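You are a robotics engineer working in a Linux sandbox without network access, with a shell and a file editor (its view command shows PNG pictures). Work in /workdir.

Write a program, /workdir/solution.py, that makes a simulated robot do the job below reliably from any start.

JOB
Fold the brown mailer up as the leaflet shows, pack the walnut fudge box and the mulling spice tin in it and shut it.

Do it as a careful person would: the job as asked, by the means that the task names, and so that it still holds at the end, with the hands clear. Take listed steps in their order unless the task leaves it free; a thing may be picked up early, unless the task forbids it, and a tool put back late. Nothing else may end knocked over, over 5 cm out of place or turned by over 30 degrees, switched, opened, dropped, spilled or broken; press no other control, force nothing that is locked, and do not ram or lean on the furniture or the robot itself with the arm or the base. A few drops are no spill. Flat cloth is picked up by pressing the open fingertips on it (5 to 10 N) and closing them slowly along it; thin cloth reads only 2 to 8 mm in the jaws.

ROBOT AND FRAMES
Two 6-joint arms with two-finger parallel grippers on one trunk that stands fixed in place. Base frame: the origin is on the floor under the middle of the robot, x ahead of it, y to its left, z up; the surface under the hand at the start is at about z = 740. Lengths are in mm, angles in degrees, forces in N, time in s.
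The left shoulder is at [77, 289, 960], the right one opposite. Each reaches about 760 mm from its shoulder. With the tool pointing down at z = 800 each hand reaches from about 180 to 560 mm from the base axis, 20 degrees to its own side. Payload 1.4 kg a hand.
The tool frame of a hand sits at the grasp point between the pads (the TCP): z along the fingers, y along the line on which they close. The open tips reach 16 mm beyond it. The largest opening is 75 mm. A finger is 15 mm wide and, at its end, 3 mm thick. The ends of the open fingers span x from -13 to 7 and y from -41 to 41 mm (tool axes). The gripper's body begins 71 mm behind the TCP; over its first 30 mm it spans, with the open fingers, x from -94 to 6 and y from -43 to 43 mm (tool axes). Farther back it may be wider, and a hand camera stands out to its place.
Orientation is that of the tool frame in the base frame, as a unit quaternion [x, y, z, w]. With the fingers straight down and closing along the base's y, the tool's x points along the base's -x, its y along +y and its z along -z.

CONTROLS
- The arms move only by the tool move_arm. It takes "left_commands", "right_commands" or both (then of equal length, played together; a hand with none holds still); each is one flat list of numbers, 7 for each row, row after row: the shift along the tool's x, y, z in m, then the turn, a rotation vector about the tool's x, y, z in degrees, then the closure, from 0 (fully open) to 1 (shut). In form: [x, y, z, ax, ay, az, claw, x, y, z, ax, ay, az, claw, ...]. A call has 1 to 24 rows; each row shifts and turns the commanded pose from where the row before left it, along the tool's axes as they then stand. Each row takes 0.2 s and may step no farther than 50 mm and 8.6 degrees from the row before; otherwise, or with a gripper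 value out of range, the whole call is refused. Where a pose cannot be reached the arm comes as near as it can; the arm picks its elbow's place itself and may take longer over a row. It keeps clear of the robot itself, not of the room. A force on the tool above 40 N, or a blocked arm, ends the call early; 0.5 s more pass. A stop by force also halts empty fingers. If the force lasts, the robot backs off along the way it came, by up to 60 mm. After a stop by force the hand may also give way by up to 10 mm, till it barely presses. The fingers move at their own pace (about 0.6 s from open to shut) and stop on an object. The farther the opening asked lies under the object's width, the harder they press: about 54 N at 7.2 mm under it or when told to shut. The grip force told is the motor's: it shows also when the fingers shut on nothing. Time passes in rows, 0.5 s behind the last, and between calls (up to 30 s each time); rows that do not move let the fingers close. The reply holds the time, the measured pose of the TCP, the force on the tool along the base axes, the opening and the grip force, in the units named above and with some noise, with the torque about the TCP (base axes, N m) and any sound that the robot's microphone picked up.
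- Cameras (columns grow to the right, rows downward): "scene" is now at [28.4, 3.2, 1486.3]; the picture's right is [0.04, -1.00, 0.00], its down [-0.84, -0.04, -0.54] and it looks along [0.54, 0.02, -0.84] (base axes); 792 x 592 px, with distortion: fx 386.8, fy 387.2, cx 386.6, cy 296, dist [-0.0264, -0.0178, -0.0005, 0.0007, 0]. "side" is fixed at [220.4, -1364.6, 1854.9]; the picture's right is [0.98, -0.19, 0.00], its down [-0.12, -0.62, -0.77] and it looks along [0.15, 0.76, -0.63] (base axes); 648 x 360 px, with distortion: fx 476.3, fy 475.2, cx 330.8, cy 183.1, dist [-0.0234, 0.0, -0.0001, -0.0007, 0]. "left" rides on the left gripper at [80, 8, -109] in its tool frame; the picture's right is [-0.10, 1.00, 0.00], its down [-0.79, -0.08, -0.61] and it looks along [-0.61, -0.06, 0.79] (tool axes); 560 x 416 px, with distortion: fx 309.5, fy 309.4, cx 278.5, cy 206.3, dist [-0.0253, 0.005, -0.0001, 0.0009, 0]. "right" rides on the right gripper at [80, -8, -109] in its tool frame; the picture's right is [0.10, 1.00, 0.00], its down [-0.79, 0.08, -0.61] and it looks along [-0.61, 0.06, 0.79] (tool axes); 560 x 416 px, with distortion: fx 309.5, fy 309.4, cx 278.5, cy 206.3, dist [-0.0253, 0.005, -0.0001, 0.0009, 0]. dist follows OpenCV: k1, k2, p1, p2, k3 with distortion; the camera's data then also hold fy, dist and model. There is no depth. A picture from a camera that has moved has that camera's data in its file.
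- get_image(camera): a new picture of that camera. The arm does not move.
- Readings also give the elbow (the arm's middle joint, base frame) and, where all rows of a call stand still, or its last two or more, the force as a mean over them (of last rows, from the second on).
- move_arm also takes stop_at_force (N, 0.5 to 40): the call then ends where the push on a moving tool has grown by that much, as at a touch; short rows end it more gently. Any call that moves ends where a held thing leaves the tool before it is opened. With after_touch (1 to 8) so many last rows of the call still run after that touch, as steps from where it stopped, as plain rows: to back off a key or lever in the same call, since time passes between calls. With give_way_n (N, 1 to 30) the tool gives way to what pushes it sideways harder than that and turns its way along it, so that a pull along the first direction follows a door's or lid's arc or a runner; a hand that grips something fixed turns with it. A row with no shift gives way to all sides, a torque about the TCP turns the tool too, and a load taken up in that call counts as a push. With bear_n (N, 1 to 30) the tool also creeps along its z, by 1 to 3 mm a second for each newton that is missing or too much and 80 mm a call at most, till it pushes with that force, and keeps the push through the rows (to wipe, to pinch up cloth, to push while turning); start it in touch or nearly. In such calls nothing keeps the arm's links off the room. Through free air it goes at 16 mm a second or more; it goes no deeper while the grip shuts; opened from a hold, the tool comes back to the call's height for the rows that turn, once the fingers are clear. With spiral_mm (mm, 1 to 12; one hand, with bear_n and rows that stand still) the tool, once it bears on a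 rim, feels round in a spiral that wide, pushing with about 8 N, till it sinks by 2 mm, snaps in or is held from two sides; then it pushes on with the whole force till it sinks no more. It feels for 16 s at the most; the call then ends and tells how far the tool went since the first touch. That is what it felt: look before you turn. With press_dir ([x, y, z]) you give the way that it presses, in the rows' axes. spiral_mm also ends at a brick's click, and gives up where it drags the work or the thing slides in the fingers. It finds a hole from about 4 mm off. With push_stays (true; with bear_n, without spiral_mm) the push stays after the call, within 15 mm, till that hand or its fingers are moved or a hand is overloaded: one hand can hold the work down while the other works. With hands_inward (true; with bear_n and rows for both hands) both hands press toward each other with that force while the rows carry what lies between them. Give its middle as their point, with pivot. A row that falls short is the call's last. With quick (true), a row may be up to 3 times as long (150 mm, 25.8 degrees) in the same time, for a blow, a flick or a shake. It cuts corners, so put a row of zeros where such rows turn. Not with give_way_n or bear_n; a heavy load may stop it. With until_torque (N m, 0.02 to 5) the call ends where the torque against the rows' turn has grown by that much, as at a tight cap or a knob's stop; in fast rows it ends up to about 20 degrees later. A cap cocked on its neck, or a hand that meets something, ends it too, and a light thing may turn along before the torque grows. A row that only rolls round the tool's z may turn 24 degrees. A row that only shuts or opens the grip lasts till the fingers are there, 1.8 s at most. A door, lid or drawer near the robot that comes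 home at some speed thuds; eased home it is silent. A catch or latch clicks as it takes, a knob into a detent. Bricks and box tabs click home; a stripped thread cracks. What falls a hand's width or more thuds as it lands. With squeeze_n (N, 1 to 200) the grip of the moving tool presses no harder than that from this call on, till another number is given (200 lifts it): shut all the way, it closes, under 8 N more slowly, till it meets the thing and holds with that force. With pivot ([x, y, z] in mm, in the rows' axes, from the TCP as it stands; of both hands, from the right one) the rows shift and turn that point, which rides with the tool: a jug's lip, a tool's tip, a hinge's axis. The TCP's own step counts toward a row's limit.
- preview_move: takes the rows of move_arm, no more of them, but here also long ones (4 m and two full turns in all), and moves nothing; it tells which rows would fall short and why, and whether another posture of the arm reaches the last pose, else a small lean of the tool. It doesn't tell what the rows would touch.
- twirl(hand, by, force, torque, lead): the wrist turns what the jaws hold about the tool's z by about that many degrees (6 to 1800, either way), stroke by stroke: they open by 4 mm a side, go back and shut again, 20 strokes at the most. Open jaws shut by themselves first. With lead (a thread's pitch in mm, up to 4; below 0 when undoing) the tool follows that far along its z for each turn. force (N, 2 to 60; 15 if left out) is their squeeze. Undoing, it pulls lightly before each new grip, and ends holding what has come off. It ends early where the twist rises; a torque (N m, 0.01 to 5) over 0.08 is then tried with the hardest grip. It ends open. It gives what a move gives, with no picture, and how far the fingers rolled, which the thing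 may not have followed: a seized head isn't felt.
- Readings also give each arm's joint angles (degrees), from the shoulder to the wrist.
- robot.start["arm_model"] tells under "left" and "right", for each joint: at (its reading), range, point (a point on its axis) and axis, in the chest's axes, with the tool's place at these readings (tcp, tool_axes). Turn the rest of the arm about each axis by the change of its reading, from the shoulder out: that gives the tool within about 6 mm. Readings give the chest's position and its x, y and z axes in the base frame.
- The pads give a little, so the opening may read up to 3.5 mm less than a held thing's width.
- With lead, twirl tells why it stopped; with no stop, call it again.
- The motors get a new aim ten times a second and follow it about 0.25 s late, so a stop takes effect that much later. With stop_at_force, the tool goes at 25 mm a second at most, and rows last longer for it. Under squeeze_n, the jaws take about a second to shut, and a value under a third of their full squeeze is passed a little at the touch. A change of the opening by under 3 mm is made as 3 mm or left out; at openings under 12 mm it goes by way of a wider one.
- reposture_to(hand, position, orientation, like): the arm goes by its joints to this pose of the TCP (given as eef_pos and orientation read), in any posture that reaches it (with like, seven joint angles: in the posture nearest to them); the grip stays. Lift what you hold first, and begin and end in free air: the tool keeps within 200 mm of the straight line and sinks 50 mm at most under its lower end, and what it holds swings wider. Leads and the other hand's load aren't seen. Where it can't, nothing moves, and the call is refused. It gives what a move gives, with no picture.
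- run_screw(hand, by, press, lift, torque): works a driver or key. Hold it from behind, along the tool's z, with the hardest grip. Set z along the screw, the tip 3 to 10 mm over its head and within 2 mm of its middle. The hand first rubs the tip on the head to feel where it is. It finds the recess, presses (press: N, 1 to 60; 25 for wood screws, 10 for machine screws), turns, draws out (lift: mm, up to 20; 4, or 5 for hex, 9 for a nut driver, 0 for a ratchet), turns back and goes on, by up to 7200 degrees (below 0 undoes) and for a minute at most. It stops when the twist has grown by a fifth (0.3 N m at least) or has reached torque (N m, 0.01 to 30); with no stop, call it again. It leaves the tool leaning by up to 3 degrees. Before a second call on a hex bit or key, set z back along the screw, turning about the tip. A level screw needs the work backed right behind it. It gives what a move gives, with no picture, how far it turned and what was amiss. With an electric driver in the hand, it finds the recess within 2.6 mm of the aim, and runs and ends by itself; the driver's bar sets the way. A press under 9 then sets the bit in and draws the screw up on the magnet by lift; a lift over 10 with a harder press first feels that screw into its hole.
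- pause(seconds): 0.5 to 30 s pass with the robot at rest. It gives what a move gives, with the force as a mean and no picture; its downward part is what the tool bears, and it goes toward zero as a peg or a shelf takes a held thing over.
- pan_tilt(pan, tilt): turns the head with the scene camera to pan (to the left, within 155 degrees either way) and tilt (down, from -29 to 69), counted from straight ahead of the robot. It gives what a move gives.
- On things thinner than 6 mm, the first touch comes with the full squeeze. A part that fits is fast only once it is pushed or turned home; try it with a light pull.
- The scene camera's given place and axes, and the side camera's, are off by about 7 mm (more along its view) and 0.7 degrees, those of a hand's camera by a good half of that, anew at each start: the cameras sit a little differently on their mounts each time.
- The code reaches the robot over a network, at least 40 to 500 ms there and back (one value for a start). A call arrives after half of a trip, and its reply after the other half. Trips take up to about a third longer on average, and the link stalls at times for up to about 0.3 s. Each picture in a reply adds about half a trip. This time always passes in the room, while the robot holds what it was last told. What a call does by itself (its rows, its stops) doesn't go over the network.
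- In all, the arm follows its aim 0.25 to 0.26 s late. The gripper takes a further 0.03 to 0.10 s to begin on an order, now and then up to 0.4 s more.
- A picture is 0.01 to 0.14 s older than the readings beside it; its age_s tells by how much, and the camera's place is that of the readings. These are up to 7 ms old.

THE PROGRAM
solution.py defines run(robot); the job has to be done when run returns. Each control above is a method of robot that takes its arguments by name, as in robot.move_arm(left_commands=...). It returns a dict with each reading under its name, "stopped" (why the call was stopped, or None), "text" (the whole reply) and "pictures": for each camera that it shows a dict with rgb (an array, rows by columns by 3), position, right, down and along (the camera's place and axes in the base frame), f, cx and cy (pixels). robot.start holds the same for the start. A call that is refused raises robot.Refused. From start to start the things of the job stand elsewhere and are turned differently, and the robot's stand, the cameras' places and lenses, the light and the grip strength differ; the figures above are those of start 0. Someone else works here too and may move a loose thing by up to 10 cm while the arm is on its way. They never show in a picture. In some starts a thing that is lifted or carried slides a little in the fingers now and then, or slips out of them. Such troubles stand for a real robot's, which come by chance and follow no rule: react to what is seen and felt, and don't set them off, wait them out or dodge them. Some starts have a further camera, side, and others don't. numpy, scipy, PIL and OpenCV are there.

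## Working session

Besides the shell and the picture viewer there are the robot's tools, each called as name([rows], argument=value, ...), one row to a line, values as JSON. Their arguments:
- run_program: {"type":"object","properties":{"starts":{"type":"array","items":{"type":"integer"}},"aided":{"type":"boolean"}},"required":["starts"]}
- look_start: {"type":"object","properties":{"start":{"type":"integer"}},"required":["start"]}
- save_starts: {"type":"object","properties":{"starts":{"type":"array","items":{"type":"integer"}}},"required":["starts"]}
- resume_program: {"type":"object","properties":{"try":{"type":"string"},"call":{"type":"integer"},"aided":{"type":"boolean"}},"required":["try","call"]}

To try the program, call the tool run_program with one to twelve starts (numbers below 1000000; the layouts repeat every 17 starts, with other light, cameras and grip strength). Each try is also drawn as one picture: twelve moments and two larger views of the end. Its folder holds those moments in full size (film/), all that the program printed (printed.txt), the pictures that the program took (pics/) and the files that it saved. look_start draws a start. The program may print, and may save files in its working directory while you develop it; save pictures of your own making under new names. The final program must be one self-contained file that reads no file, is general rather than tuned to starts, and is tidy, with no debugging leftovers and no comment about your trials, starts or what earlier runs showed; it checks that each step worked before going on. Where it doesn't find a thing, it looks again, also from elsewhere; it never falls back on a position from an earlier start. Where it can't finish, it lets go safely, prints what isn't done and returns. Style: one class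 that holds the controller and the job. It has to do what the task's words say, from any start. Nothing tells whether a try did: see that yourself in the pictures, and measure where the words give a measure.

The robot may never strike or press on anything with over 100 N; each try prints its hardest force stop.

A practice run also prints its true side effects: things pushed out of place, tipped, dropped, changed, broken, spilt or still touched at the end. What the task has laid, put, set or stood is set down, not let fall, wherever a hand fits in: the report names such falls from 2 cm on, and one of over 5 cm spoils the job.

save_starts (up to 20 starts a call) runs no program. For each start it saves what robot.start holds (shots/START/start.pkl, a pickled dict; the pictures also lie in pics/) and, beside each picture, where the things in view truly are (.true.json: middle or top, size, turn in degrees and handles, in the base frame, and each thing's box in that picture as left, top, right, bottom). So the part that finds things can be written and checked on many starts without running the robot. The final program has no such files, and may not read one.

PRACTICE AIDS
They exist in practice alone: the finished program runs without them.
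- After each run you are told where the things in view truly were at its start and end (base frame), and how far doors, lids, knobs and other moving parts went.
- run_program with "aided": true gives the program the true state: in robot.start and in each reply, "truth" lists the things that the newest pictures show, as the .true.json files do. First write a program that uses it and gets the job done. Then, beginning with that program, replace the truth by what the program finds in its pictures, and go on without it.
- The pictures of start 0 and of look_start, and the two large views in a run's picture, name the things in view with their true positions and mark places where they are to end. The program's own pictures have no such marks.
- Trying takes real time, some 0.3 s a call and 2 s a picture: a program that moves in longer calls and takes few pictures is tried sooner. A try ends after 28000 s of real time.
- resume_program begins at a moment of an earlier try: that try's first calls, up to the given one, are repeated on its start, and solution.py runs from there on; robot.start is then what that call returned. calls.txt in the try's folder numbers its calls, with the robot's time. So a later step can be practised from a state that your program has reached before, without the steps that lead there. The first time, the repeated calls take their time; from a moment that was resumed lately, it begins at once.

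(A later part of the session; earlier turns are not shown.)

```bash
cd /workdir; cat src/2_see.py src/3_cal.py
```

```text
    # ---------------------------------------------------------------- pictures

    @staticmethod
    def given_pose(picture):
        axes = np.column_stack([picture['right'], picture['down'], picture['along']])
        return pose(picture['position'], nearest_rotation(axes))

    def look(self, hand=None):
        """A picture from a hand's camera, or else the head's, with the camera's true pose."""
        name = NAME.get(hand, 'scene')
        reply = self.robot.get_image(camera=name)
        self.reply, picture = {**self.reply, **reply}, dict(reply['pictures'][name])
        if hand:
            picture['pose'] = self.where(hand) @ self.mount[hand] @ twist(self.error[hand][11:17])
        else:
            picture['pose'] = self.given_pose(picture) @ self.scene_fix
        return self.develop(picture)

    def develop(self, picture):
        """Add a picture's colours relative to the table's, and maps of how light, brown, red and pale it is."""
        smooth = gaussian_filter(picture['rgb'].astype(np.float32), (.7, .7, 0)) + 6
        points = grid(np.arange(200, 640, 10), np.arange(-600, 601, 10), [TABLE])
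        colours = np.stack([self.sample(picture, smooth[..., k], points) for k in range(3)], -1)
        colours = colours[colours[:, 1] > .6 * np.percentile(colours[colours[:, 1] > 0, 1], 80)]
        warmth = colours[:, 0] / colours[:, 1]
        red, green, blue = np.moveaxis(smooth / np.median(colours[warmth <= np.percentile(warmth, 40)], 0), -1, 0)
        picture.update(light=(red + green + blue) / 3, tint=red - blue, red=np.log(red / green) / .5,
                       brown=np.clip(np.log(red / blue) / .14 - .7, 0, 1), pale=np.log(blue) / .16)
        return picture

    @staticmethod
    def project(picture, points, camera=None):
        local = place(inverse(picture['pose'] if camera is None else camera), points)
        x, y = np.moveaxis(local[..., :2] / np.maximum(local[..., 2:], 1e-3), -1, 0)
        k1, k2, p1, p2 = picture.get('dist', [0] * 4)[:4]
        r2 = np.minimum(x * x + y * y, 2.5)
        gain = 1 + k1 * r2 + k2 * r2 * r2
        column = (x * gain + 2 * p1 * x * y + p2 * (r2 + 2 * x * x)) * picture['f'] + picture['cx']
        row = (y * gain + p1 * (r2 + 2 * y * y) + 2 * p2 * x * y) * picture.get('fy', picture['f']) + picture['cy']
        return np.stack([column, row], -1)

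    def sample(self, picture, values, points):
        """A map's values where the picture shows the points, and zero for points out of view."""
        pixels = self.project(picture, points)
        return map_coordinates(values, [pixels[..., 1], pixels[..., 0]], order=1)

    def search(self, picture, values, outline, outward, start, reach, swing, inset=0, steps=(9, 3, 1)):
        """The pose on the table, near the start, at which a map falls most across an outline, and the least fall.

        The outline has a row of points for each of its sides."""
        for step in steps:
            margin, pitch = 2 + step * .6, np.degrees(step / np.linalg.norm(outline[..., :2], axis=-1).mean())
            shifts, found = grid(*[np.arange(-(reach // step), reach // step + 1) * step] * 2, [0]), []
            for yaw in np.arange(-(swing // pitch), swing // pitch + 1) * pitch:
                at = start @ pose([0, 0, 0], rz(yaw))
                inside, outside = (self.sample(picture, values, place(at, outline + outward * way) + shifts[:, None, None])
                                   for way in (-max(margin, inset), margin))
                falls = np.tanh(inside - outside).mean(-1)
                scores = falls.min(1) + falls.mean(1)
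                found.append((scores.max(), pose(shifts[scores.argmax()]) @ at, falls[scores.argmax()].min()))
            _, start, fall = max(found, key=lambda entry: entry[0])
            reach, swing = step * 1.4, pitch * 1.4
        return start, fall

    def spot_thing(self, picture, thing, near, reach):
        """A thing's likeliest pose within reach of a given one, and how clearly it shows there, up to 1.

        From close by, a frame printed on it is the better mark, since the hand's shadow does not hide it."""
        outward = np.array([[[1, 0, 0]], [[-1, 0, 0]], [[0, 1, 0]], [[0, -1, 0]]])
        outline = outward + np.cross(outward, [0, 0, 1]) * np.linspace(-.75, .75, 7)[:, None]
        if thing.frame and np.linalg.norm((picture['pose'] - near)[:3, 3]) < 260:
            light = np.log(picture['light'])
            ink = maximum_filter(grey_closing(light, 7) - light, 5) / .25
            outline = outline * [thing.length / 2 - thing.frame - 3, thing.width / 2 - thing.frame - 3, 0]
            return self.search(picture, ink, outline + [0, 0, thing.height], -outward, near, reach, 45, 3, (2, 1))
        outline = outline * [thing.length / 2, thing.width / 2, 0] + outward * (thing.height - thing.level) / 2.5
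        return self.search(picture, picture[thing.look], outline + [0, 0, thing.level], outward, near, reach, 90, 13)

    def card_edges(self, picture, camera, points, outward, reach):
        """Where brown gives way to the table near each point: pixels, their normals, and which count."""
        pixels = self.project(picture, points, camera)
        across = self.project(picture, points + outward, camera) - pixels
        along = self.project(picture, points + np.cross(outward, points - camera[:3, 3]) / 300, camera) - pixels
        along /= np.linalg.norm(along, axis=1)[:, None] + 1e-9
        across -= along * (across * along).sum(1)[:, None]
        across /= np.linalg.norm(across, axis=1)[:, None] + 1e-9
        steps = np.arange(-reach - 4, reach + 4.1, .5)
        probes = pixels[:, None] + across[:, None] * steps[:, None]
        light, tint = (map_coordinates(picture[name], [probes[..., 1], probes[..., 0]], order=1, mode='nearest')
                       for name in ('light', 'tint'))
        fall = np.roll(tint, 2, 1) - np.roll(tint, -2, 1)
        sharp = fall / (np.roll(light, 4, 1) + .15)
        sharp[:, :8] = sharp[:, -8:] = 0
        index, best = np.arange(len(points)), np.clip(sharp.argmax(1), 8, len(steps) - 9)
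        before, peak, after = (sharp[index, best + k] for k in (-1, 0, 1))
        offset = steps[best] + np.clip(.25 * (before - after) / np.minimum(before - 2 * peak + after, -1e-6), -.5, .5)
        size = picture['rgb'].shape[1::-1]
        good = (place(inverse(camera), points)[:, 2] > 20) & ((pixels > 4) & (pixels < np.array(size) - 5)).all(1)
        good &= (peak > .07) & (light[index, best + 8] > .35 * light[index, best - 6]) & (light[index, best - 6] > .15)
        return pixels + across * offset[:, None], across, good

    def sight_blank(self, picture, reaches=(36, 28, 20, 12, 6, 3, 3)):
        """The camera's pose in the flat blank's frame, the weight of that fit, and its count of edge points."""
        camera = inverse(self.box) @ picture['pose']
        _, points, outward = silhouette(camera[:3, 3], {}, 4)
        for reach in reaches:
            edges, across, good = self.card_edges(picture, camera, points, outward, reach)

            def misses(x):
                pixels = self.project(picture, points[good], camera @ twist(x))
                return np.r_[((pixels - edges[good]) * across[good]).sum(1), x * np.repeat([.02, .07], 3)]

            fit = least_squares(misses, np.zeros(6), loss='cauchy', f_scale=max(.5, reach / 6))
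            camera = camera @ twist(fit.x)
        slopes = np.column_stack([(misses(step) - misses(0 * step)) / 1e-3 for step in np.eye(6) * 1e-3])
        spread = np.linalg.inv(slopes.T @ slopes) * 1.5 ** 2 + np.diag(np.repeat([.3, .09], 3) ** 2)
        matched = np.abs(fit.fun[:-6]) < 1
        return camera, np.linalg.cholesky(np.linalg.inv(spread)).T, matched.sum() * (matched.sum() > .6 * good.sum())

    def spot_mailer(self, picture, near, reach, swing):
        """The mailer's rough pose, within a reach and a swing of a given one."""
        numbers, flat, outward = silhouette(place(inverse(near), picture['pose'][:3, 3]), self.folds, 30)
        points = on_panels(self.folds, numbers, flat)
        return self.search(picture, picture['brown'], points[None], outward[None], near, reach, swing)[0]

    def fit_mailer(self, picture, box, reaches=(6, 4, 2.5, 2)):
        """The mailer's pose and folds that put its outline on the picture's edges, and the share that fits."""
        folds = dict(self.folds)
        free = [key for key in folds if key[0] in ('back', 'lid', 'tuck', 'wing')]
        for reach in reaches:
            camera = inverse(box) @ picture['pose']
            numbers, flat, outward = silhouette(camera[:3, 3], folds, 5)
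            edges, across, good = self.card_edges(picture, camera, on_panels(folds, numbers, flat), outward, reach)

            def misses(x):
                points = place(pose([*x[:2], 0], rz(x[2])), on_panels({**folds, **dict(zip(free, x[3:]))}, numbers, flat))
                off = ((self.project(picture, points, camera) - edges) * across).sum(1)
                return np.r_[off[good], x[:3] / 20, (x[3:] - [self.folds[key] for key in free]) / 8]

            fit = least_squares(misses, np.r_[0, 0, 0, [folds[key] for key in free]], loss='cauchy',
                                f_scale=max(.6, reach / 4), ftol=1e-4)
            box, folds = box @ pose([*fit.x[:2], 0], rz(fit.x[2])), {**folds, **dict(zip(free, fit.x[3:]))}
        return box, folds, (np.abs(fit.fun[:good.sum()]) < 1).sum() / len(good)

    def best_folds(self, picture, choices):
        """Of several changes to the folds, the one whose panels best explain the picture's colour and shading.

        Where the picture hardly tells them apart, the first one stands."""
        eye, swept = place(inverse(self.box), picture['pose'][:3, 3]), []
        frames = [panel_frames({**self.folds, **choice}) for choice in choices]
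        for key in frames[0]:
            if not all(np.allclose(frames[0][key], other[key]) for other in frames):
                swept += [place(other[key], np.pad(panel_corners(*key), ((0, 0), (0, 1)))) for other in frames]
        swept = np.vstack(swept)
        swept = eye + (swept - eye) * (eye[2] / (eye[2] - swept[:, 2:]))
        low, high = swept.min(0) - 8, swept.max(0) + 8
        pitch = max(1.5, np.sqrt(np.prod((high - low)[:2]) / 6000))
        points = grid(np.arange(low[0], high[0], pitch), np.arange(low[1], high[1], pitch), [0])
        brown, light = (self.sample(picture, picture[name], place(self.box, points)) for name in ('brown', 'light'))
        shade, costs = np.log(light + .1), []
        for choice in choices:
            panels = panels_met(eye, points, {**self.folds, **choice})
            uneven = [np.minimum(np.abs(shade[panels == k] - np.median(shade[panels == k])), .6).sum()
                      for k in np.unique(panels[panels >= 0])]
            costs.append(np.abs(brown - (panels >= 0)).sum() + sum(uneven))
        self.dbg_costs = np.array(costs) * pitch ** 2
        costs[0] -= 100 / pitch ** 2
        return choices[int(np.argmin(costs))]

    def peek(self, hand, target, leans=(12, 0, -15), distance=330):
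        """A picture of a point from a hand's camera, taken from above and from the hand's own side."""
        for swing, lean in product((80, 55, 30, 0), leans):
            axes = rz(-swing * hand) @ ry(-lean) @ DOWN
            camera = target - axes @ ry(14) @ self.mount[hand][:3, 2] * distance
            goal = pose(camera - axes @ self.mount[hand][:3, 3], axes)
            if place(goal, HULL)[:, 0].min() > 190 and self.reaches(hand, [goal], 4):
                self.travel({hand: [Key(goal, OPEN)] * 2})
                break
        picture = self.look(hand)
        self.park([hand])
        return picture

    def views(self, target):
        """Pictures of a point, from the head first, and then from each hand in turn."""
        yield self.look()
        for hand in sorted(NAME, key=lambda hand: -hand * target[1]):
            yield self.peek(hand, target)

    def find_blank(self):
        """Find the flat blank, and use it to correct the pose of the head's camera."""
        for pan, tilt in (8, 60), (-20, 55), (30, 55):
            self.reply = self.robot.pan_tilt(pan=pan, tilt=tilt)
            picture = self.look()
            self.box = self.spot_mailer(picture, on_table(380, 0), 240, 75)
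            camera, _, count = self.sight_blank(picture, (8, 5, 3, 3))
            if count > 200:
                self.scene_fix = inverse(self.given_pose(picture)) @ self.box @ camera
                self.bench = on_table(np.clip(380, self.box[0, 3] - 90, self.box[0, 3] + 75), 0)
                return
        raise Stuck('the blank is not in sight')

    def survey(self, *scans):
        """Find the mailer anew. Each scan lists changes to its folds, the expected one first; take over the one seen."""
        for scan in scans:
            self.folds.update(scan[0])
        for picture in self.views(self.box[:3, 3]):
            before = self.box, dict(self.folds)
            for near, reach, swing in (self.box, 125, 35), (self.home, 300, 90):
                self.box = near
                for _ in range(3):
                    self.box, fitted, share = self.fit_mailer(picture, self.spot_mailer(picture, self.box, reach, swing))
                    folds = dict(self.folds)
                    for scan in scans:
                        self.folds.update(self.best_folds(picture, scan))
                    if folds == self.folds:
                        break
                self.dbg_survey(picture, fitted, share)
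                if share > .5:
                    if self.folds['back', 0] > 30 and not any(map(self.locked, NAME)):
                        self.folds['back', 0] = fitted['back', 0] - 1
                    return
                self.box, self.folds = before[0], dict(before[1])
        raise Stuck('the mailer is not in sight')

    def approach(self, ways):
        """Bring the hands near the mailer, and make sure that it has not been moved meanwhile."""
        self.travel(ways)
        picture = self.look()
        there, _, share = self.fit_mailer(picture, self.spot_mailer(picture, self.box, 125, 35), (4, 2))
        if apart(there, self.box) > 12 and share > max(.3, self.fit_mailer(picture, self.box, (2,))[2] + .1):
            raise Stuck('the mailer has been moved')

    def find_thing(self, hand):
        """Find a hand's thing on the table, with the head's camera or else with that hand's."""
        for target in None, (400, 350), (400, 520), (520, 300), (300, 250):
            picture = self.peek(hand, np.array([target[0], target[1] * hand, TABLE])) if target else self.look()
            at, clear = self.spot_thing(picture, THINGS[hand], on_table(410, 370 * hand), 260)
            self.dbg_thing(hand, at, clear)
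            if clear > .62:
                self.things[hand] = at
                return
        raise Stuck(f'the {THINGS[hand].name} is not in sight')
    # ---------------------------------------------------------------- calibration

    def viewpoints(self, hand, count):
        """Well spread postures from which the hand's camera sees the blank, in a short order."""
        random, found = np.random.default_rng(1), []
        while len(found) < 6 * count:
            axes = turn([*random.normal(0, 23, 2), 0]) @ rz(random.uniform(-150, 90) * hand) @ DOWN
            sight = axes @ self.mount[hand][:3, 2]
            target = place(self.box, [random.uniform(-20, 130), random.uniform(-40, 100) * hand, 0])
            camera = target - sight * random.uniform(200, 300)
            goal = pose(camera - axes @ self.mount[hand][:3, 3], axes)
            if sight[2] > -.65 or goal[2, 3] < TABLE + 85:
                continue
            q, room = self.motors_for(hand, goal)
            ahead = np.r_[self.chain(hand, q)[1][3:, 0], camera[0], goal[0, 3]]
            if room > 9 and q[2] > 42 and 225 < ahead.min() and ahead.max() < self.box[0, 3] + 260:
                found.append((q, goal))
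        chosen = [min(found, key=lambda view: view[1][2, 2])]
        while len(chosen) < count:
            chosen.append(max(found, key=lambda view: min(np.linalg.norm(view[0] - q) for q, _ in chosen)))
        order = [chosen.pop(0)]
        while chosen:
            order.append(chosen.pop(int(np.argmin([np.abs(q - order[-1][0]).max() for q, _ in chosen]))))
        return [q for q, _ in order]

    def see_fingertips(self, hand, pictures):
        """The pixels of the open fingers' ends, which stand dark against all that was seen."""
        light = gaussian_filter(np.max([picture['rgb'].mean(2) for picture in pictures], 0), .5)
        camera, found = self.mount[hand] @ twist(self.error[hand][11:17]), []
        for side in (1, -1):
            point = np.array([5.5, side * (OPEN / 2 + 1.3), 15.5])
            column, row = self.project(pictures[0], point, camera).astype(int) - [20, 25]
            window = cv2.resize(light[row:row + 45, column:column + 40], None, fx=4, fy=4)
            rows, columns = np.nonzero(window < (np.percentile(window, 2) + np.percentile(window, 70)) / 2)
            if len(rows) and rows.min() > 8:
                top = rows < rows.min() + 5
                found.append((point, (np.array([columns[top].mean(), rows.min()]) - 1.5) / 4 + [column, row]))
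        return found

    def fit_arm(self, hand, sights, tips=(), touches=()):
        """Fit the arm's errors to its sights of the blank and its fingertips, and to its touches."""
        sags = [self.sag(hand, sight['q']) for sight in sights]

        def misses(x):
            error = TYPICAL + x * SPREAD
            base, mount, out = self.base(hand, error), self.mount[hand] @ twist(error[11:17]), [x]
            for sight, sag in zip(sights, sags):
                seen = sight['box'] @ pose(sight['camera'][:3, 3] * (1 + error[17]), sight['camera'][:3, :3])
                camera = base @ self.chain(hand, sight['q'] + error[:6] + sag)[0] @ mount
                out.append(sight['weight'] @ twist_of(inverse(seen) @ camera))
            for point, pixel in tips:
                out.append((self.project(sights[0]['picture'], point, mount) - pixel) / .6)
            for q, height in touches:
                out.append([(place(base @ self.chain(hand, q + error[:6])[0], TIP)[2] - height) / .3])
            return np.concatenate(out)

        fit = least_squares(misses, (self.error[hand] - TYPICAL) / SPREAD, loss='cauchy' if touches else 'soft_l1',
                            f_scale=2.5, max_nfev=8)
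        self.error[hand] = TYPICAL + fit.x * SPREAD
        self.key[hand] = self.key[hand]._replace(pose=self.true_pose(hand, self.joints[hand]))
        return np.percentile(np.abs(fit.fun), 80)

    def calibrate(self, hand):
        """Learn where the hand and its camera truly are, with the flat blank as the gauge."""
        sights, touches, lags = [], [], []
        for q in self.viewpoints(hand, 12):
            self.travel({hand: [Key(self.true_pose(hand, q), OPEN)] * 2})
            picture = self.look(hand)
            lags.append((self.command[hand], self.reading(hand)))
            camera, weight, count = self.sight_blank(picture)
            if count > 50:
                sights.append(dict(q=self.motors(hand), box=self.box, camera=camera, weight=weight, picture=picture))
                self.fit_arm(hand, sights)
        if len(sights) < 6:
            raise Stuck(f'the {NAME[hand]} camera does not see the blank')
        slip = least_squares(lambda x: np.ravel([twist_of(inverse(read) @ twist(x) @ aim) * np.repeat([1, 3], 3)
                                                 for aim, read in lags]), np.zeros(6)).x
        self.command[hand] = twist(slip) @ self.command[hand]
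        tips = self.see_fingertips(hand, [sight['picture'] for sight in sights])
        self.fit_arm(hand, sights, tips)
        points = (0, 130), (20, 20), (-80, 50), (90, 70), (0, 195), (-25, 60), (170, 100), (-90, 115)
        goals = [pose(place(self.box, [u, v * hand, CARD + TIP[2]]), rz(-20 * hand) @ DOWN) for u, v in points]
        for goal in [goal for goal in goals if goal[0, 3] > 230 and self.reaches(hand, [raised(goal, 30), goal], 4)][:3]:
            self.travel({hand: [Key(raised(goal, 30), 0), raised(goal, 8)]})
            self.move({hand: [goal, Key(raised(goal, -1), force=(0, 0, 10))]}, 3)
            q = self.motors(hand)
            if self.felt(hand)[2] > 5:
                touches.append((q + self.sag(hand, q, self.felt(hand)), TABLE + CARD))
            self.move({hand: [goal, raised(goal, 30)]}, 15)
        self.miss[hand] = self.fit_arm(hand, sights, tips, touches)
        self.dbg_note(f'cal {NAME[hand]} sights {len(sights)} tips {len(tips)} touches {len(touches)} miss {self.miss[hand]:.1f} {self.error[hand][:11]}')

    def calibrated(self, hand):
        """Whether the arm's errors explain what it saw and felt, with the blank lying still all the while."""
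        before = self.box
        self.survey()
        if self.miss[hand] < 2.5 and apart(before, self.box) < 4:
            self.home = pose([*np.mean([error[6:8] for error in self.error.values()], 0) / 2, 0]) @ on_table(400, 0)
            return True
        self.error[hand], self.miss[hand] = TYPICAL.copy(), np.inf
        self.key[hand] = self.key[hand]._replace(pose=self.true_pose(hand, self.joints[hand]))
        return False
```

```bash
cd /workdir; cat src/4_things.py src/5_fold.py
```

```text
    # ---------------------------------------------------------------- the things to pack

    def grip_for(self, hand, places, flip):
        """The tool's pose in a thing's frame that leaves the arm most room at all the thing's places."""
        grips = []
        for lean in 0, -12, -24:
            axes = rz(flip) @ ry(lean) @ DOWN
            grip = pose([0, 0, 7 + abs(lean) / 8] - axes @ (TIP + [-2, 0, 0]), axes)
            room = min(self.motors_for(hand, raised(at @ grip, lift))[1] for at in places for lift in (0, 85))
            grips.append((min(room, 15) - abs(lean) / 10, grip))
        return max(grips, key=lambda entry: entry[0])

    def pick(self, grips):
        """Take each hand's thing off the table, after a last look at it from that hand."""
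        def above(hand, height, back=0):
            return raised(self.things[hand] @ grips[hand] @ pose([back, 0, 0]), height)

        self.travel({hand: [Key(above(hand, 75, 20), OPEN), above(hand, 45, 20), above(hand, 45, 20)] for hand in grips})
        for hand in grips:
            at, clear = self.spot_thing(self.look(hand), THINGS[hand], self.things[hand], 45)
            self.dbg_thing(hand, at, clear)
            if clear > .35 and apart(at, self.things[hand]) < 45:
                self.things[hand] = at
            elif hand not in self.doubted:
                self.doubted.add(hand)
                raise Stuck(f'the {THINGS[hand].name} is not where it was')
            self.doubted.discard(hand)
        self.move({hand: [above(hand, 22)] * 2 for hand in grips}, 15)
        self.settle(grips)
        self.move({hand: above(hand, 0) for hand in grips}, 8)
        self.hold(grips, 4, 35, squeeze_n=10)
        self.held = {hand: above(hand, 0) for hand in grips}
        self.move({hand: above(hand, 18) for hand in grips}, 9)
        self.check_held()

    def holds(self, hand):
        return abs(self.opening(hand) - THINGS[hand].width + 1) < 5

    def check_held(self):
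        for hand in self.held:
            if not self.holds(hand):
                raise Stuck(f'the {THINGS[hand].name} is not in the jaws')

    def set_down(self, goals):
        """Lower the held things to the given poses of the tools, and let go of them."""
        self.move({hand: [raised(goal, 6), goal] for hand, goal in goals.items()}, 6)
        self.hold(goals, 3, OPEN)
        self.held = {}
        self.move({hand: raised(goal, 70) for hand, goal in goals.items()}, 25)

    def in_the_way(self):
        """The hands whose things lie where the hands have to work."""
        hands = []
        for hand, thing in THINGS.items():
            self.find_thing(hand)
            corners = place(self.things[hand], grid([-.5, .5], [-.5, .5], [0]) * [thing.length, thing.width, 0])
            hands += [hand] * int((corners[:, 1] * hand).min() < 315)
        return hands

    def clear_way(self):
        """Set the things that lie in the way farther aside."""
        blank = place(self.box, silhouette(np.array([0, 0, 1000.]), {}, 20)[1])
        grips, goals = {}, {}
        for hand in self.in_the_way():
            aside = max(385, (blank[np.abs(blank[:, 0] - 360) < 85, 1] * hand).max() + 55)
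            choices = [(*self.grip_for(hand, [self.things[hand], at], flip), at)
                       for at in (on_table(360, aside * hand, yaw) for yaw in (0, 180)) for flip in (0, 180)]
            _, grips[hand], goal = max(choices, key=lambda choice: choice[0])
            goals[hand] = goal @ grips[hand]
        if grips:
            self.pick(grips)
            self.travel({hand: raised(goal, 18) for hand, goal in goals.items()})
            self.held = goals
            self.check_held()
            self.set_down(goals)

    def lies_square(self):
        self.survey()
        offset = twist_of(inverse(self.bench) @ self.box)
        return np.abs(offset[:2]).max() < 18 and abs(offset[5]) < 4.5

    def slide(self):
        """Slide and turn the blank square before the robot, between two fingertips in opposite notches of its outline.

        The tips trail their command as they rub on the table, so at the end they are led on by as much."""
        if self.lies_square():
            return
        offset = twist_of(inverse(self.box) @ self.bench)
        way = [self.box @ twist(offset * share / max(1, abs(offset[5]) / 25)) for share in np.linspace(0, 1, 5)]
        goal = way[-1]

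        def tool(hand, diagonal, swing, box, gap=0., lift=0.):
            axes = ry(-8) @ rz(-swing * hand) @ DOWN
            point = [hand * diagonal * (63 + gap), hand * (152 + gap), lift]
            return pose(place(box, point) - axes @ TIP, axes)

        def room(hand, diagonal, swing):
            tools = [tool(hand, diagonal, swing, box, 12, lift) for box in way[::4] for lift in (0, 55)]
            return min(min(self.motors_for(hand, at)[1], (place(at, HULL)[:, 0].min() - 165) / 2) for at in tools)

        swings = {diagonal: {hand: max((0, 30, 60, 80), key=lambda swing: min(room(hand, diagonal, swing), 12))
                             for hand in NAME} for diagonal in (1, -1)}
        diagonal = max(swings, key=lambda side: min(room(hand, side, swings[side][hand]) for hand in NAME))

        def keys(*stages):
            return {hand: [Key(tool(hand, diagonal, swings[diagonal][hand], *stage), 0) for stage in stages] for hand in NAME}

        self.approach(keys((way[0], 12, 55), (way[0], 12, 8)))
        self.move(keys(*[(way[0], 12, 2)] * 6, *((box, -3, 2) for box in way)), 7, bear_n=2)
        self.dbg('slid')
        trails = {hand: (place(self.key[hand].pose, TIP) - place(self.where(hand), TIP)) * [1, 1, 0] for hand in NAME}
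        self.move({hand: [self.key[hand]] * 2 + [pose(trail) @ self.key[hand].pose] * 3 for hand, trail in trails.items()},
                  6, bear_n=2)
        self.dbg('led')
        self.move(keys((goal, 10, 5), (goal, 12, 55)), 10)
        self.box = goal

    # ---------------------------------------------------------------- folding

    def pinch(self, hand, end, roll, width, pin=47, ask=None, lift=-.5, force=19.5, lean=30, v=118):
        """The waypoint with one fingertip pressed down inside a wall's crease, and the other beyond that wall.

        The end is 1 for the back wall and -1 for the front wall; the hand rolls about the pressed tip."""
        tip = np.array([5, -end * (width / 2 + 1.2), 16])
        goal = self.spot(hand, [pin * end, v, CARD + lift], ry(-end * roll) @ rx(-lean) @ rz(-90) @ DOWN, tip)
        lever = goal[:3, :3] @ (tip * [1, hand, 0]) * (1 if roll > -1 else .75)
        return Key(goal, width if ask is None else ask, wrench([0, 0, force], lever))

    def lift_wall(self, end):
        """Pinch a wall's edge off the table, take a deeper hold of it hand by hand, and roll it half way up.

        While it lies low, the jaws are never asked to shut so far that the inner fingertip could slide past the crease."""
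        def keys(hands, *stages):
            return {hand: [self.pinch(hand, end, roll, width, pin + aim[hand] + on, v=116 if end > 0 else 84, **options)
                           for roll, width, on, options in stages] for hand in hands}

        def finger(hand, way):
            return end * place(inverse(self.box) @ self.where(hand), [5, way * end * hand * self.opening(hand) / 2, 16])[0]

        def land(hands):
            self.move(keys(hands, (2, OPEN, 0, dict(free, lift=1)), (2, OPEN, 0, {})), 3)
            self.dbg('landed', hands)

        def grip(hands, roll, ask):
            self.move(keys(hands, *[(roll, OPEN, 0, {})] * 2, *[(roll, 69, -2, dict(ask=ask))] * 5), 4, squeeze_n=5)
            self.dbg('gripped', hands)

        def holders():
            return [hand for hand in NAME if self.reply[NAME[hand] + '_grasp_force'] > 1.5]

        def loosen(hands, roll):
            self.move(keys(hands, (roll, 70, 1, dict(ask=OPEN, force=8)), (roll, OPEN, 0, dict(free, lift=0)),
                           (min(roll, 8), OPEN, 0, dict(free, lift=5)), (2, OPEN, 0, dict(free, lift=5))), 8, squeeze_n=20)

        edge, free, aim = 118 if end > 0 else 121.5, dict(force=0), dict.fromkeys(NAME, 0.)
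        shut, risen = edge - 57.5, self.folds['back' if end > 0 else 'front', 0] > 15
        for shift, roll in (0, -3), (0, -3), (2.5, -4), (-2.5, -2.2), (4, -3), (-4, -3), (0, -4), (0, -1.5):
            pin = edge - 69.5 + shift
            land(NAME)
            off = {hand: finger(hand, -1) - 1.2 - pin for hand in NAME}
            if risen or max(map(abs, off.values())) < 4:
                grip(NAME, 0 if risen else roll, shut - 5 * risen)
                self.move(keys(NAME, (4, 67, 1, dict(ask=shut - 5 * risen)), (13, 65, 2, dict(ask=shut - 5 * risen))), 5)
                self.dbg('up')
                for hand in sorted(NAME, key=lambda hand: hand in holders()):
                    if -hand in holders():
                        loosen([hand], 13)
                        land([hand])
                        grip([hand], 0, shut - 2 - 10 * risen)
                if holders() == list(NAME):
                    risen, reach = True, np.mean([finger(hand, 1) - 59 for hand in NAME]) / (edge - 59)
                    top = np.clip(58 - np.degrees(np.arccos(min(reach, .94))), 10, 38 if end > 0 else 33)
                    self.move(keys(NAME, (top / 2, 64, 2, dict(ask=shut - 3)), (top, 61, 3, dict(ask=48, lean=38))), 6, squeeze_n=7)
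                    self.dbg(f'top {top:.0f}')
                    if holders():
                        return
            loosen(NAME, 6)
            aim = {hand: aim[hand] - np.clip(off[hand], -5, 5) for hand in NAME}
        raise Stuck('a wall does not come off the table')

    def raise_wall(self, wall):
        """Bend the back or front wall well past upright by its ears, so that it stays standing when let go."""
        end = 1 if wall == 'back' else -1

        def key(hand, roll, width, **options):
            return self.pinch(hand, end, roll, width, **{**dict(pin=52, lean=45, force=14), **options})

        def regrip(hand):
            loose = self.key[hand]._replace(width=OPEN, force=(0, 0, 6))
            self.move({hand: [loose, loose, key(hand, 20, 70, force=0, lift=3), key(hand, 5, 66, force=0, lift=2),
                              key(hand, 2, 62), key(hand, 1, 50), *[key(hand, 0, 42)] * 3]}, 9, squeeze_n=20)
            self.dbg('regrip')

        def release(hands):
            self.move({hand: [key(hand, min(roll, 44), 30), key(hand, min(roll, 42), 50), key(hand, 38, 66, force=0, lift=0),
                              key(hand, 38, 66, force=0, lift=7, pin=pin)] for hand in hands}, 2.5 if LEFT in hands else 6)
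            self.dbg('loose')
            self.move({hand: key(hand, 38, 66, force=0, lift=20, v=190, pin=pin) for hand in hands}, 20)

        if self.folds[wall, 0] < 15:
            self.approach({hand: [key(hand, 2, OPEN, force=0, lift=lift, pin=50, lean=30, v=116 if end > 0 else 84)
                                  for lift in (70, 10)] for hand in NAME})
        else:
            self.approach({hand: [key(hand, 20, OPEN, force=0, lift=lift, v=215) for lift in (80, 22)] for hand in NAME})
            self.move({hand: [key(hand, 20, OPEN, force=0, lift=lift) for lift in (16, 6)] for hand in NAME}, 12)
        if self.folds[wall, 0] < 45:
            self.lift_wall(end)
        for _ in range(3):
            for hand in NAME:
                regrip(hand)
            if max(map(self.opening, NAME)) < 50:
                break
            self.move({hand: key(hand, 34, self.opening(hand), ask=42) for hand in NAME}, 7)
            self.dbg('stroke')
        else:
            raise Stuck('the fingers do not get under the ears')
        most, width, pin = (50, 11, 50) if end > 0 else (45, 8, 42)
        roll = next((roll for roll in range(most, 38, -2)
                     if all(self.reaches(hand, [key(hand, roll, width).pose], 5) for hand in NAME)), 38)
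        self.move({hand: [key(hand, 8, 28), key(hand, roll, width, lift=-1.5)] for hand in NAME}, 7)
        self.dbg(f'over {roll}')
        if max(map(self.opening, NAME)) > 25:
            raise Stuck('the jaws have jammed on an ear')
        if end > 0:
            self.robot.pause(seconds=9)
            release(NAME)
        else:
            release([RIGHT])
            self.crease_front(RIGHT)
            release([LEFT])

    def crease_front(self, hand):
        """Press the bent front wall down as far as its ears allow, so that it stays all but upright."""
        def key(angle, gap=0., force=0.):
            point = np.array([-59, 35, CARD / 2]) + ry(angle) @ [-54, 0, 0]
            touch = self.against(hand, 'front', dict(front=angle), point, rx(-20) @ rz(-90) @ DOWN,
                                 ry(angle) @ [0, 0, -1], gap)
            return touch._replace(force=self.box[:3, :3] @ [-min(force, 8), 0, force])

        self.travel({hand: [Key(raised(self.key[hand].pose, 50), 0), raised(key(110, 5).pose, 50)]})
        self.move({hand: [key(110, 5), key(120, 1), key(130, 0, 3), key(137, 0, 8), key(143, 0, 19)]}, 8)
        self.dbg('press')
        self.robot.pause(seconds=9)
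        self.dbg('dwelt')
        pressed = self.where(hand)
        self.move({hand: [Key(pressed, force=(0, 0, 4)), pressed @ pose([0, 0, -15])]}, 4)
        self.dbg('eased')
        self.move({hand: pressed @ pose([0, 0, -95])}, 20)
        self.dbg('off')

    def wall_stands(self, wall):
        angles = [65, *range(0, 91, 10)] if wall == 'back' else [81, *range(0, 60, 10), *range(60, 100, 3)]
        self.survey([{(wall, 0): angle} for angle in angles])
        if wall == 'back':
            return self.folds[wall, 0] > 50
        self.folds[wall, 0] += 5 * (self.folds[wall, 0] > 30)
        return self.folds[wall, 0] > 76
```

```bash
cd /workdir; cat src/6_sides.py
```

```text
    def clamp_key(self, hand, width=0., back=0., force=0.):
        """The waypoint with the front wall between the jaws."""
        lean, height = (52, 42) if all(map(self.locked, NAME)) else (35, 22)
        tilt = ry(min(self.folds['front', 0] + 1, 89) - 90)
        point = [-59, 45, CARD / 2] + tilt @ [0, 0, height + back]
        return Key(self.spot(hand, point, tilt @ rx(-lean) @ rz(-90) @ DOWN), width, (0, 0, force))

    def steady(self, hand, shift=(0, 0, 0)):
        """Take the front wall in the jaws, slide the mailer by it to where the other arm works best, and hold it down."""
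        self.approach({hand: [self.clamp_key(hand, 34, 110), self.clamp_key(hand, 34, 55)]})
        self.move({hand: self.clamp_key(hand, 34)}, 15)
        self.settle([hand])
        self.move({hand: [self.clamp_key(hand, 20, .3), self.clamp_key(hand, 10)]}, squeeze_n=30)
        self.hold([hand], 2, 0)
        goal = self.home @ pose(shift)
        if apart(self.box, goal) > 14:
            start, self.box = self.clamp_key(hand).pose, goal
            self.move({hand: [raised(start, 2), raised(self.clamp_key(hand).pose, 2)]}, 12)
            self.settle([hand])
        self.move({hand: self.clamp_key(hand, force=10)})
        box, _, share = self.fit_mailer(self.look(), self.box, (4, 2.5, 2))
        self.dbg_note(f'steady w={self.opening(hand)} share {share:.2f} shift {twist_of(inverse(self.box) @ box)[[0, 1, 5]]} {self.dbg_off(box)}')
        if share > .35:
            self.box = box

    def let_go(self, hand):
        self.move({hand: self.key[hand].pose})
        self.hold([hand], 2, 35)
        clear = raised(self.key[hand].pose, 70)
        self.move({hand: [clear, pose([0, 130 * hand, 30]) @ clear]}, 25)

    def ear_key(self, hand, wall, angle, gap=0., push=0.):
        """The waypoint with the shut fingers against an ear's outside, low down and near its end."""
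        end, folds = (1 if wall == 'back' else -1), {wall: self.folds[wall, 0], wall + ' ear': angle}
        frame = panel_frames({(wall, 0): folds[wall], (wall + ' ear', LEFT): angle})[wall + ' ear', LEFT]
        low, high = place(frame, [(end * 59, 134, 0), (end * 119, 134, 0)])
        point = low + (high - low) * max(.2, (20 - low[2]) / (high - low)[2])
        swing = np.interp(angle, [0, 140], [15, 35] if end > 0 else [12, 15])
        axes = rz(swing) @ rx(-52) @ rz(30 - swing if end > 0 else np.interp(angle, [0, 90], [-15, 5])) @ DOWN
        return self.against(hand, wall + ' ear', folds, point, axes, -frame[:3, 2], gap, push * (1 + angle / 75))

    def fold_ear(self, hand, wall):
        """Sweep an ear round well past square, so that it stays in."""
        start = self.ear_key(hand, wall, 0, 10)
        outside = start._replace(pose=self.box @ pose([0, 45 * hand, 25]) @ inverse(self.box) @ start.pose)
        self.travel({hand: [outside._replace(pose=raised(outside.pose, 60)), outside]})
        self.move({hand: [start] + [self.ear_key(hand, wall, angle, push=1) for angle in range(10, 151, 10)]}, 11)
        self.dbg('ear', [hand])
        self.robot.pause(seconds=2)
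        loose = [self.ear_key(hand, wall, angle, (150 - angle) / 10) for angle in range(135, 59, -15)]
        self.move({hand: loose + [self.box @ pose([0, 50 * hand, 45]) @ inverse(self.box) @ loose[-1].pose]}, 18)
        self.dbg('loose', [hand])

    def fold_ears(self, hand):
        self.steady(-hand)
        for wall in 'back', 'front':
            if self.folds[wall + ' ear', hand] < 70:
                self.fold_ear(hand, wall)
        self.park([hand])
        self.let_go(-hand)

    def ears_in(self, side):
        ears = [(wall + ' ear', side) for wall in ('back', 'front')]
        self.survey(*([{ear: angle} for angle in (88, 0, 25, 50)] for ear in ears))
        return all(self.folds[ear] > 70 for ear in ears)

    def under_key(self, hand, angle, radius, gap=0., push=0.):
        """The waypoint with the shut fingers against the outside of the side panels, standing straight at the angle."""
        point = np.array([-10, 98.2, CARD / 2]) + rx(angle) @ [0, radius, 0]
        return self.against(hand, 'inner', dict(outer=angle), point, ry(-15) @ rx(-48) @ DOWN, rx(angle) @ [0, 0, -1],
                            gap, push)

    def fork_key(self, hand, u, v, z, lean, pitch, width, force=(0, 0, 0)):
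        """The waypoint with the inner fingertip at a point, and the other finger outside the side wall."""
        goal = self.spot(hand, [u, v, z], rx(-lean) @ ry(-pitch) @ DOWN, [3, -width / 2, 16])
        return Key(goal, width, self.box[:3, :3] @ (np.array(force) * [1, hand, 1]))

    def raise_side(self, hand):
        """Tip the mailer to get the fingers under a side's panels, and stand those upright."""
        axes, held = ry(-15) @ rx(-48) @ DOWN, self.key[-hand]
        edge = self.box @ pose([0, -227 * hand, 0])
        tilt = edge @ pose([0, 0, 1], rx(4.5 * hand)) @ inverse(edge)
        self.travel({hand: [Key(self.spot(hand, [-10, 250, 80], axes), 0), self.spot(hand, [-10, 245, 20], axes)]})
        self.move({-hand: [held.pose, tilt @ held.pose], hand: self.spot(hand, [-10, 240, 11], axes)}, 5)
        self.settle([hand])
        self.dbg('tilt')
        self.move({hand: self.spot(hand, [-10, 210, 9], axes)}, 10)
        self.move({-hand: [held.pose, held]}, 5)
        self.dbg('under')
        stages = (20, 108), (35, 108), (50, 104), (65, 95), (80, 88), (88, 85)
        self.move({hand: [self.under_key(hand, angle, radius, push=1.5) for angle, radius in stages]}, 12)
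        self.dbg('side', [hand])

    def bend_side(self, hand):
        """Bend the inner wall over with one finger, while the other keeps the outer wall upright.

        A side that has been bent before and has sprung open is caught between the open fingers instead."""
        stages = [(0, 58, 84, 45, 32, 59), (0, 55, 71, 38, 35, 57), (0, 56, 60, 32, 35, 53)]
        if self.folds['top', hand] + self.folds['inner', hand] < 50:
            self.raise_side(hand)
            stages = [(-5, 88, 97, 48, 20, 25), (0, 68.5, 98, 48, 28, 47), *stages]
        else:
            self.travel({hand: [self.fork_key(hand, 0, 175, z, 55, 25, OPEN) for z in (160, 95)]})
            self.move({hand: [self.fork_key(hand, 0, v, z, 55, 25, OPEN) for v, z in ((140, 73), (107, 73), (90, 92))]}, 10)
            stages = [(0, 63, 95, 50, 28, 72), *stages]
        self.move({hand: [self.fork_key(hand, *stage) for stage in stages]}, 7, squeeze_n=200)
        self.dbg('bent', [hand])

    def lock_side(self, hand):
        """Roll the inner wall down, squeeze its tabs to their slots, and press them home with the gripper's body.

        The finger rises as it pushes, so that the tabs ride over the floor instead of jamming on it."""
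        def straddle(z, width, force=0):
            return Key(self.spot(hand, [25, 94.5, z], ry(-48) @ DOWN), width, (0, 0, force))

        self.heard = ''
        self.move({hand: [self.fork_key(hand, 5, 58, 48, 25, 38, 46), self.fork_key(hand, 15, 63, 28, 9, 44, 39)]}, 6)
        for rise in 3, 6, 9:
            self.move({hand: [self.fork_key(hand, 17, 65, 24, 6, 45, 37), self.fork_key(hand, 20, 70, 18, 2, 46, 32)]},
                      6, squeeze_n=200)
            self.dbg('low', [hand])
            self.move({hand: [self.fork_key(hand, 21, 73, 20 + rise, 2, 46, 29), self.fork_key(hand, 22, 80, 23 + rise, 3, 47, 22),
                              straddle(27 + rise, 14)]}, 3)
            self.dbg('risen', [hand])
            self.hold([hand], 5, 0)
            self.dbg('shut', [hand])
            if self.opening(hand) < 13:
                self.hold([hand], 2, 0, squeeze_n=7)
                for z, force in (18, 6), (15.5, 11), (14, 15), (12, 18):
                    self.move({hand: straddle(z, 0, force)}, 2)
                    self.dbg('pressed', [hand])
                    if self.felt(hand)[2] > (20 if 'click' in self.heard else 28):
                        break
                self.move({hand: straddle(17, 16)}, 3, squeeze_n=200)
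            if 'click' in self.heard:
                self.move({hand: [straddle(20, 40), straddle(24, 44)]}, 4)
                self.move({hand: straddle(100, 44)}, 20)
                self.dbg('off', [hand])
                return
        raise Stuck('the tabs do not click home')

    def seat_tops(self):
        """Press the tops of the locked side walls flat."""
        def keys(*stages):
            return {hand: [Key(self.spot(hand, [-15, 92.5, z], rx(-15) @ ry(-28) @ DOWN), 0, (0, 0, force))
                           for z, force in stages] for hand in NAME}

        self.approach(keys((130, 0), (80, 0)))
        self.move(keys((73, 0)))
        self.settle(NAME)
        self.move(keys((68, 0), (65, 14)), 3)
        self.dbg('seated')
        self.move(keys((70, 0), (120, 0)), 12)

    def ear_clamp(self, hand, wall, width=0., back=0., force=0.):
        """The waypoint with a back ear between the jaws, with the back wall at the given angle."""
        axes = ry(48 - min(wall, 90)) @ DOWN
        point = np.array([59, 95, CARD / 2]) + ry(-wall) @ [20, 0, 34] - axes[:, 2] * back
        return Key(self.spot(hand, point, axes, TIP + [2, 0, 0]), width, (0, 0, force))

    def prop_back(self, hand):
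        """Take a back ear in the jaws, and hold the back wall upright by it."""
        wall = self.folds['back', 0]
        self.travel({hand: [self.ear_clamp(hand, wall, 35, 90), self.ear_clamp(hand, wall, 35, 50)]})
        self.move({hand: self.ear_clamp(hand, wall, 35)}, 15)
        self.settle([hand])
        self.hold([hand], 3, 0)
        self.dbg('clamped', [hand])
        self.move({hand: [self.ear_clamp(hand, angle, force=force)
                          for angle, force in zip(np.linspace(wall, 95, 5)[1:], (4, 7, 9, 10))]}, 3)
        self.dbg('propped', [hand])
        self.move({hand: self.ear_clamp(hand, 85, force=3)}, 2)
        self.dbg('eased', [hand])

    def unprop(self, hand):
        self.move({hand: self.ear_clamp(hand, 90)})
        self.hold([hand], 2, 30)
        self.move({hand: raised(self.key[hand].pose, 80)}, 20)

    def fold_side(self, hand):
        """Stand a side wall up and lock it; till one is locked, the other hand has to keep the back wall upright."""
        self.steady(-hand)
        self.bend_side(hand)
        if not self.locked(-hand):
            self.let_go(-hand)
            self.prop_back(-hand)
            self.lock_side(hand)
            self.unprop(-hand)
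        else:
            self.lock_side(hand)
            self.let_go(-hand)

    def locked(self, side):
        return self.folds['outer', side] > 80

    def side_locked(self, side):
        loose = {key: self.folds[key] for key in (('front', 0), ('back', 0))}
        self.survey([{**side_folds(side, 90, 90, 90), ('front', 0): 89, ('back', 0): 89}]
                    + [{**side_folds(side, *angles), **loose} for angles in SPRUNG])
        return self.locked(side)
```

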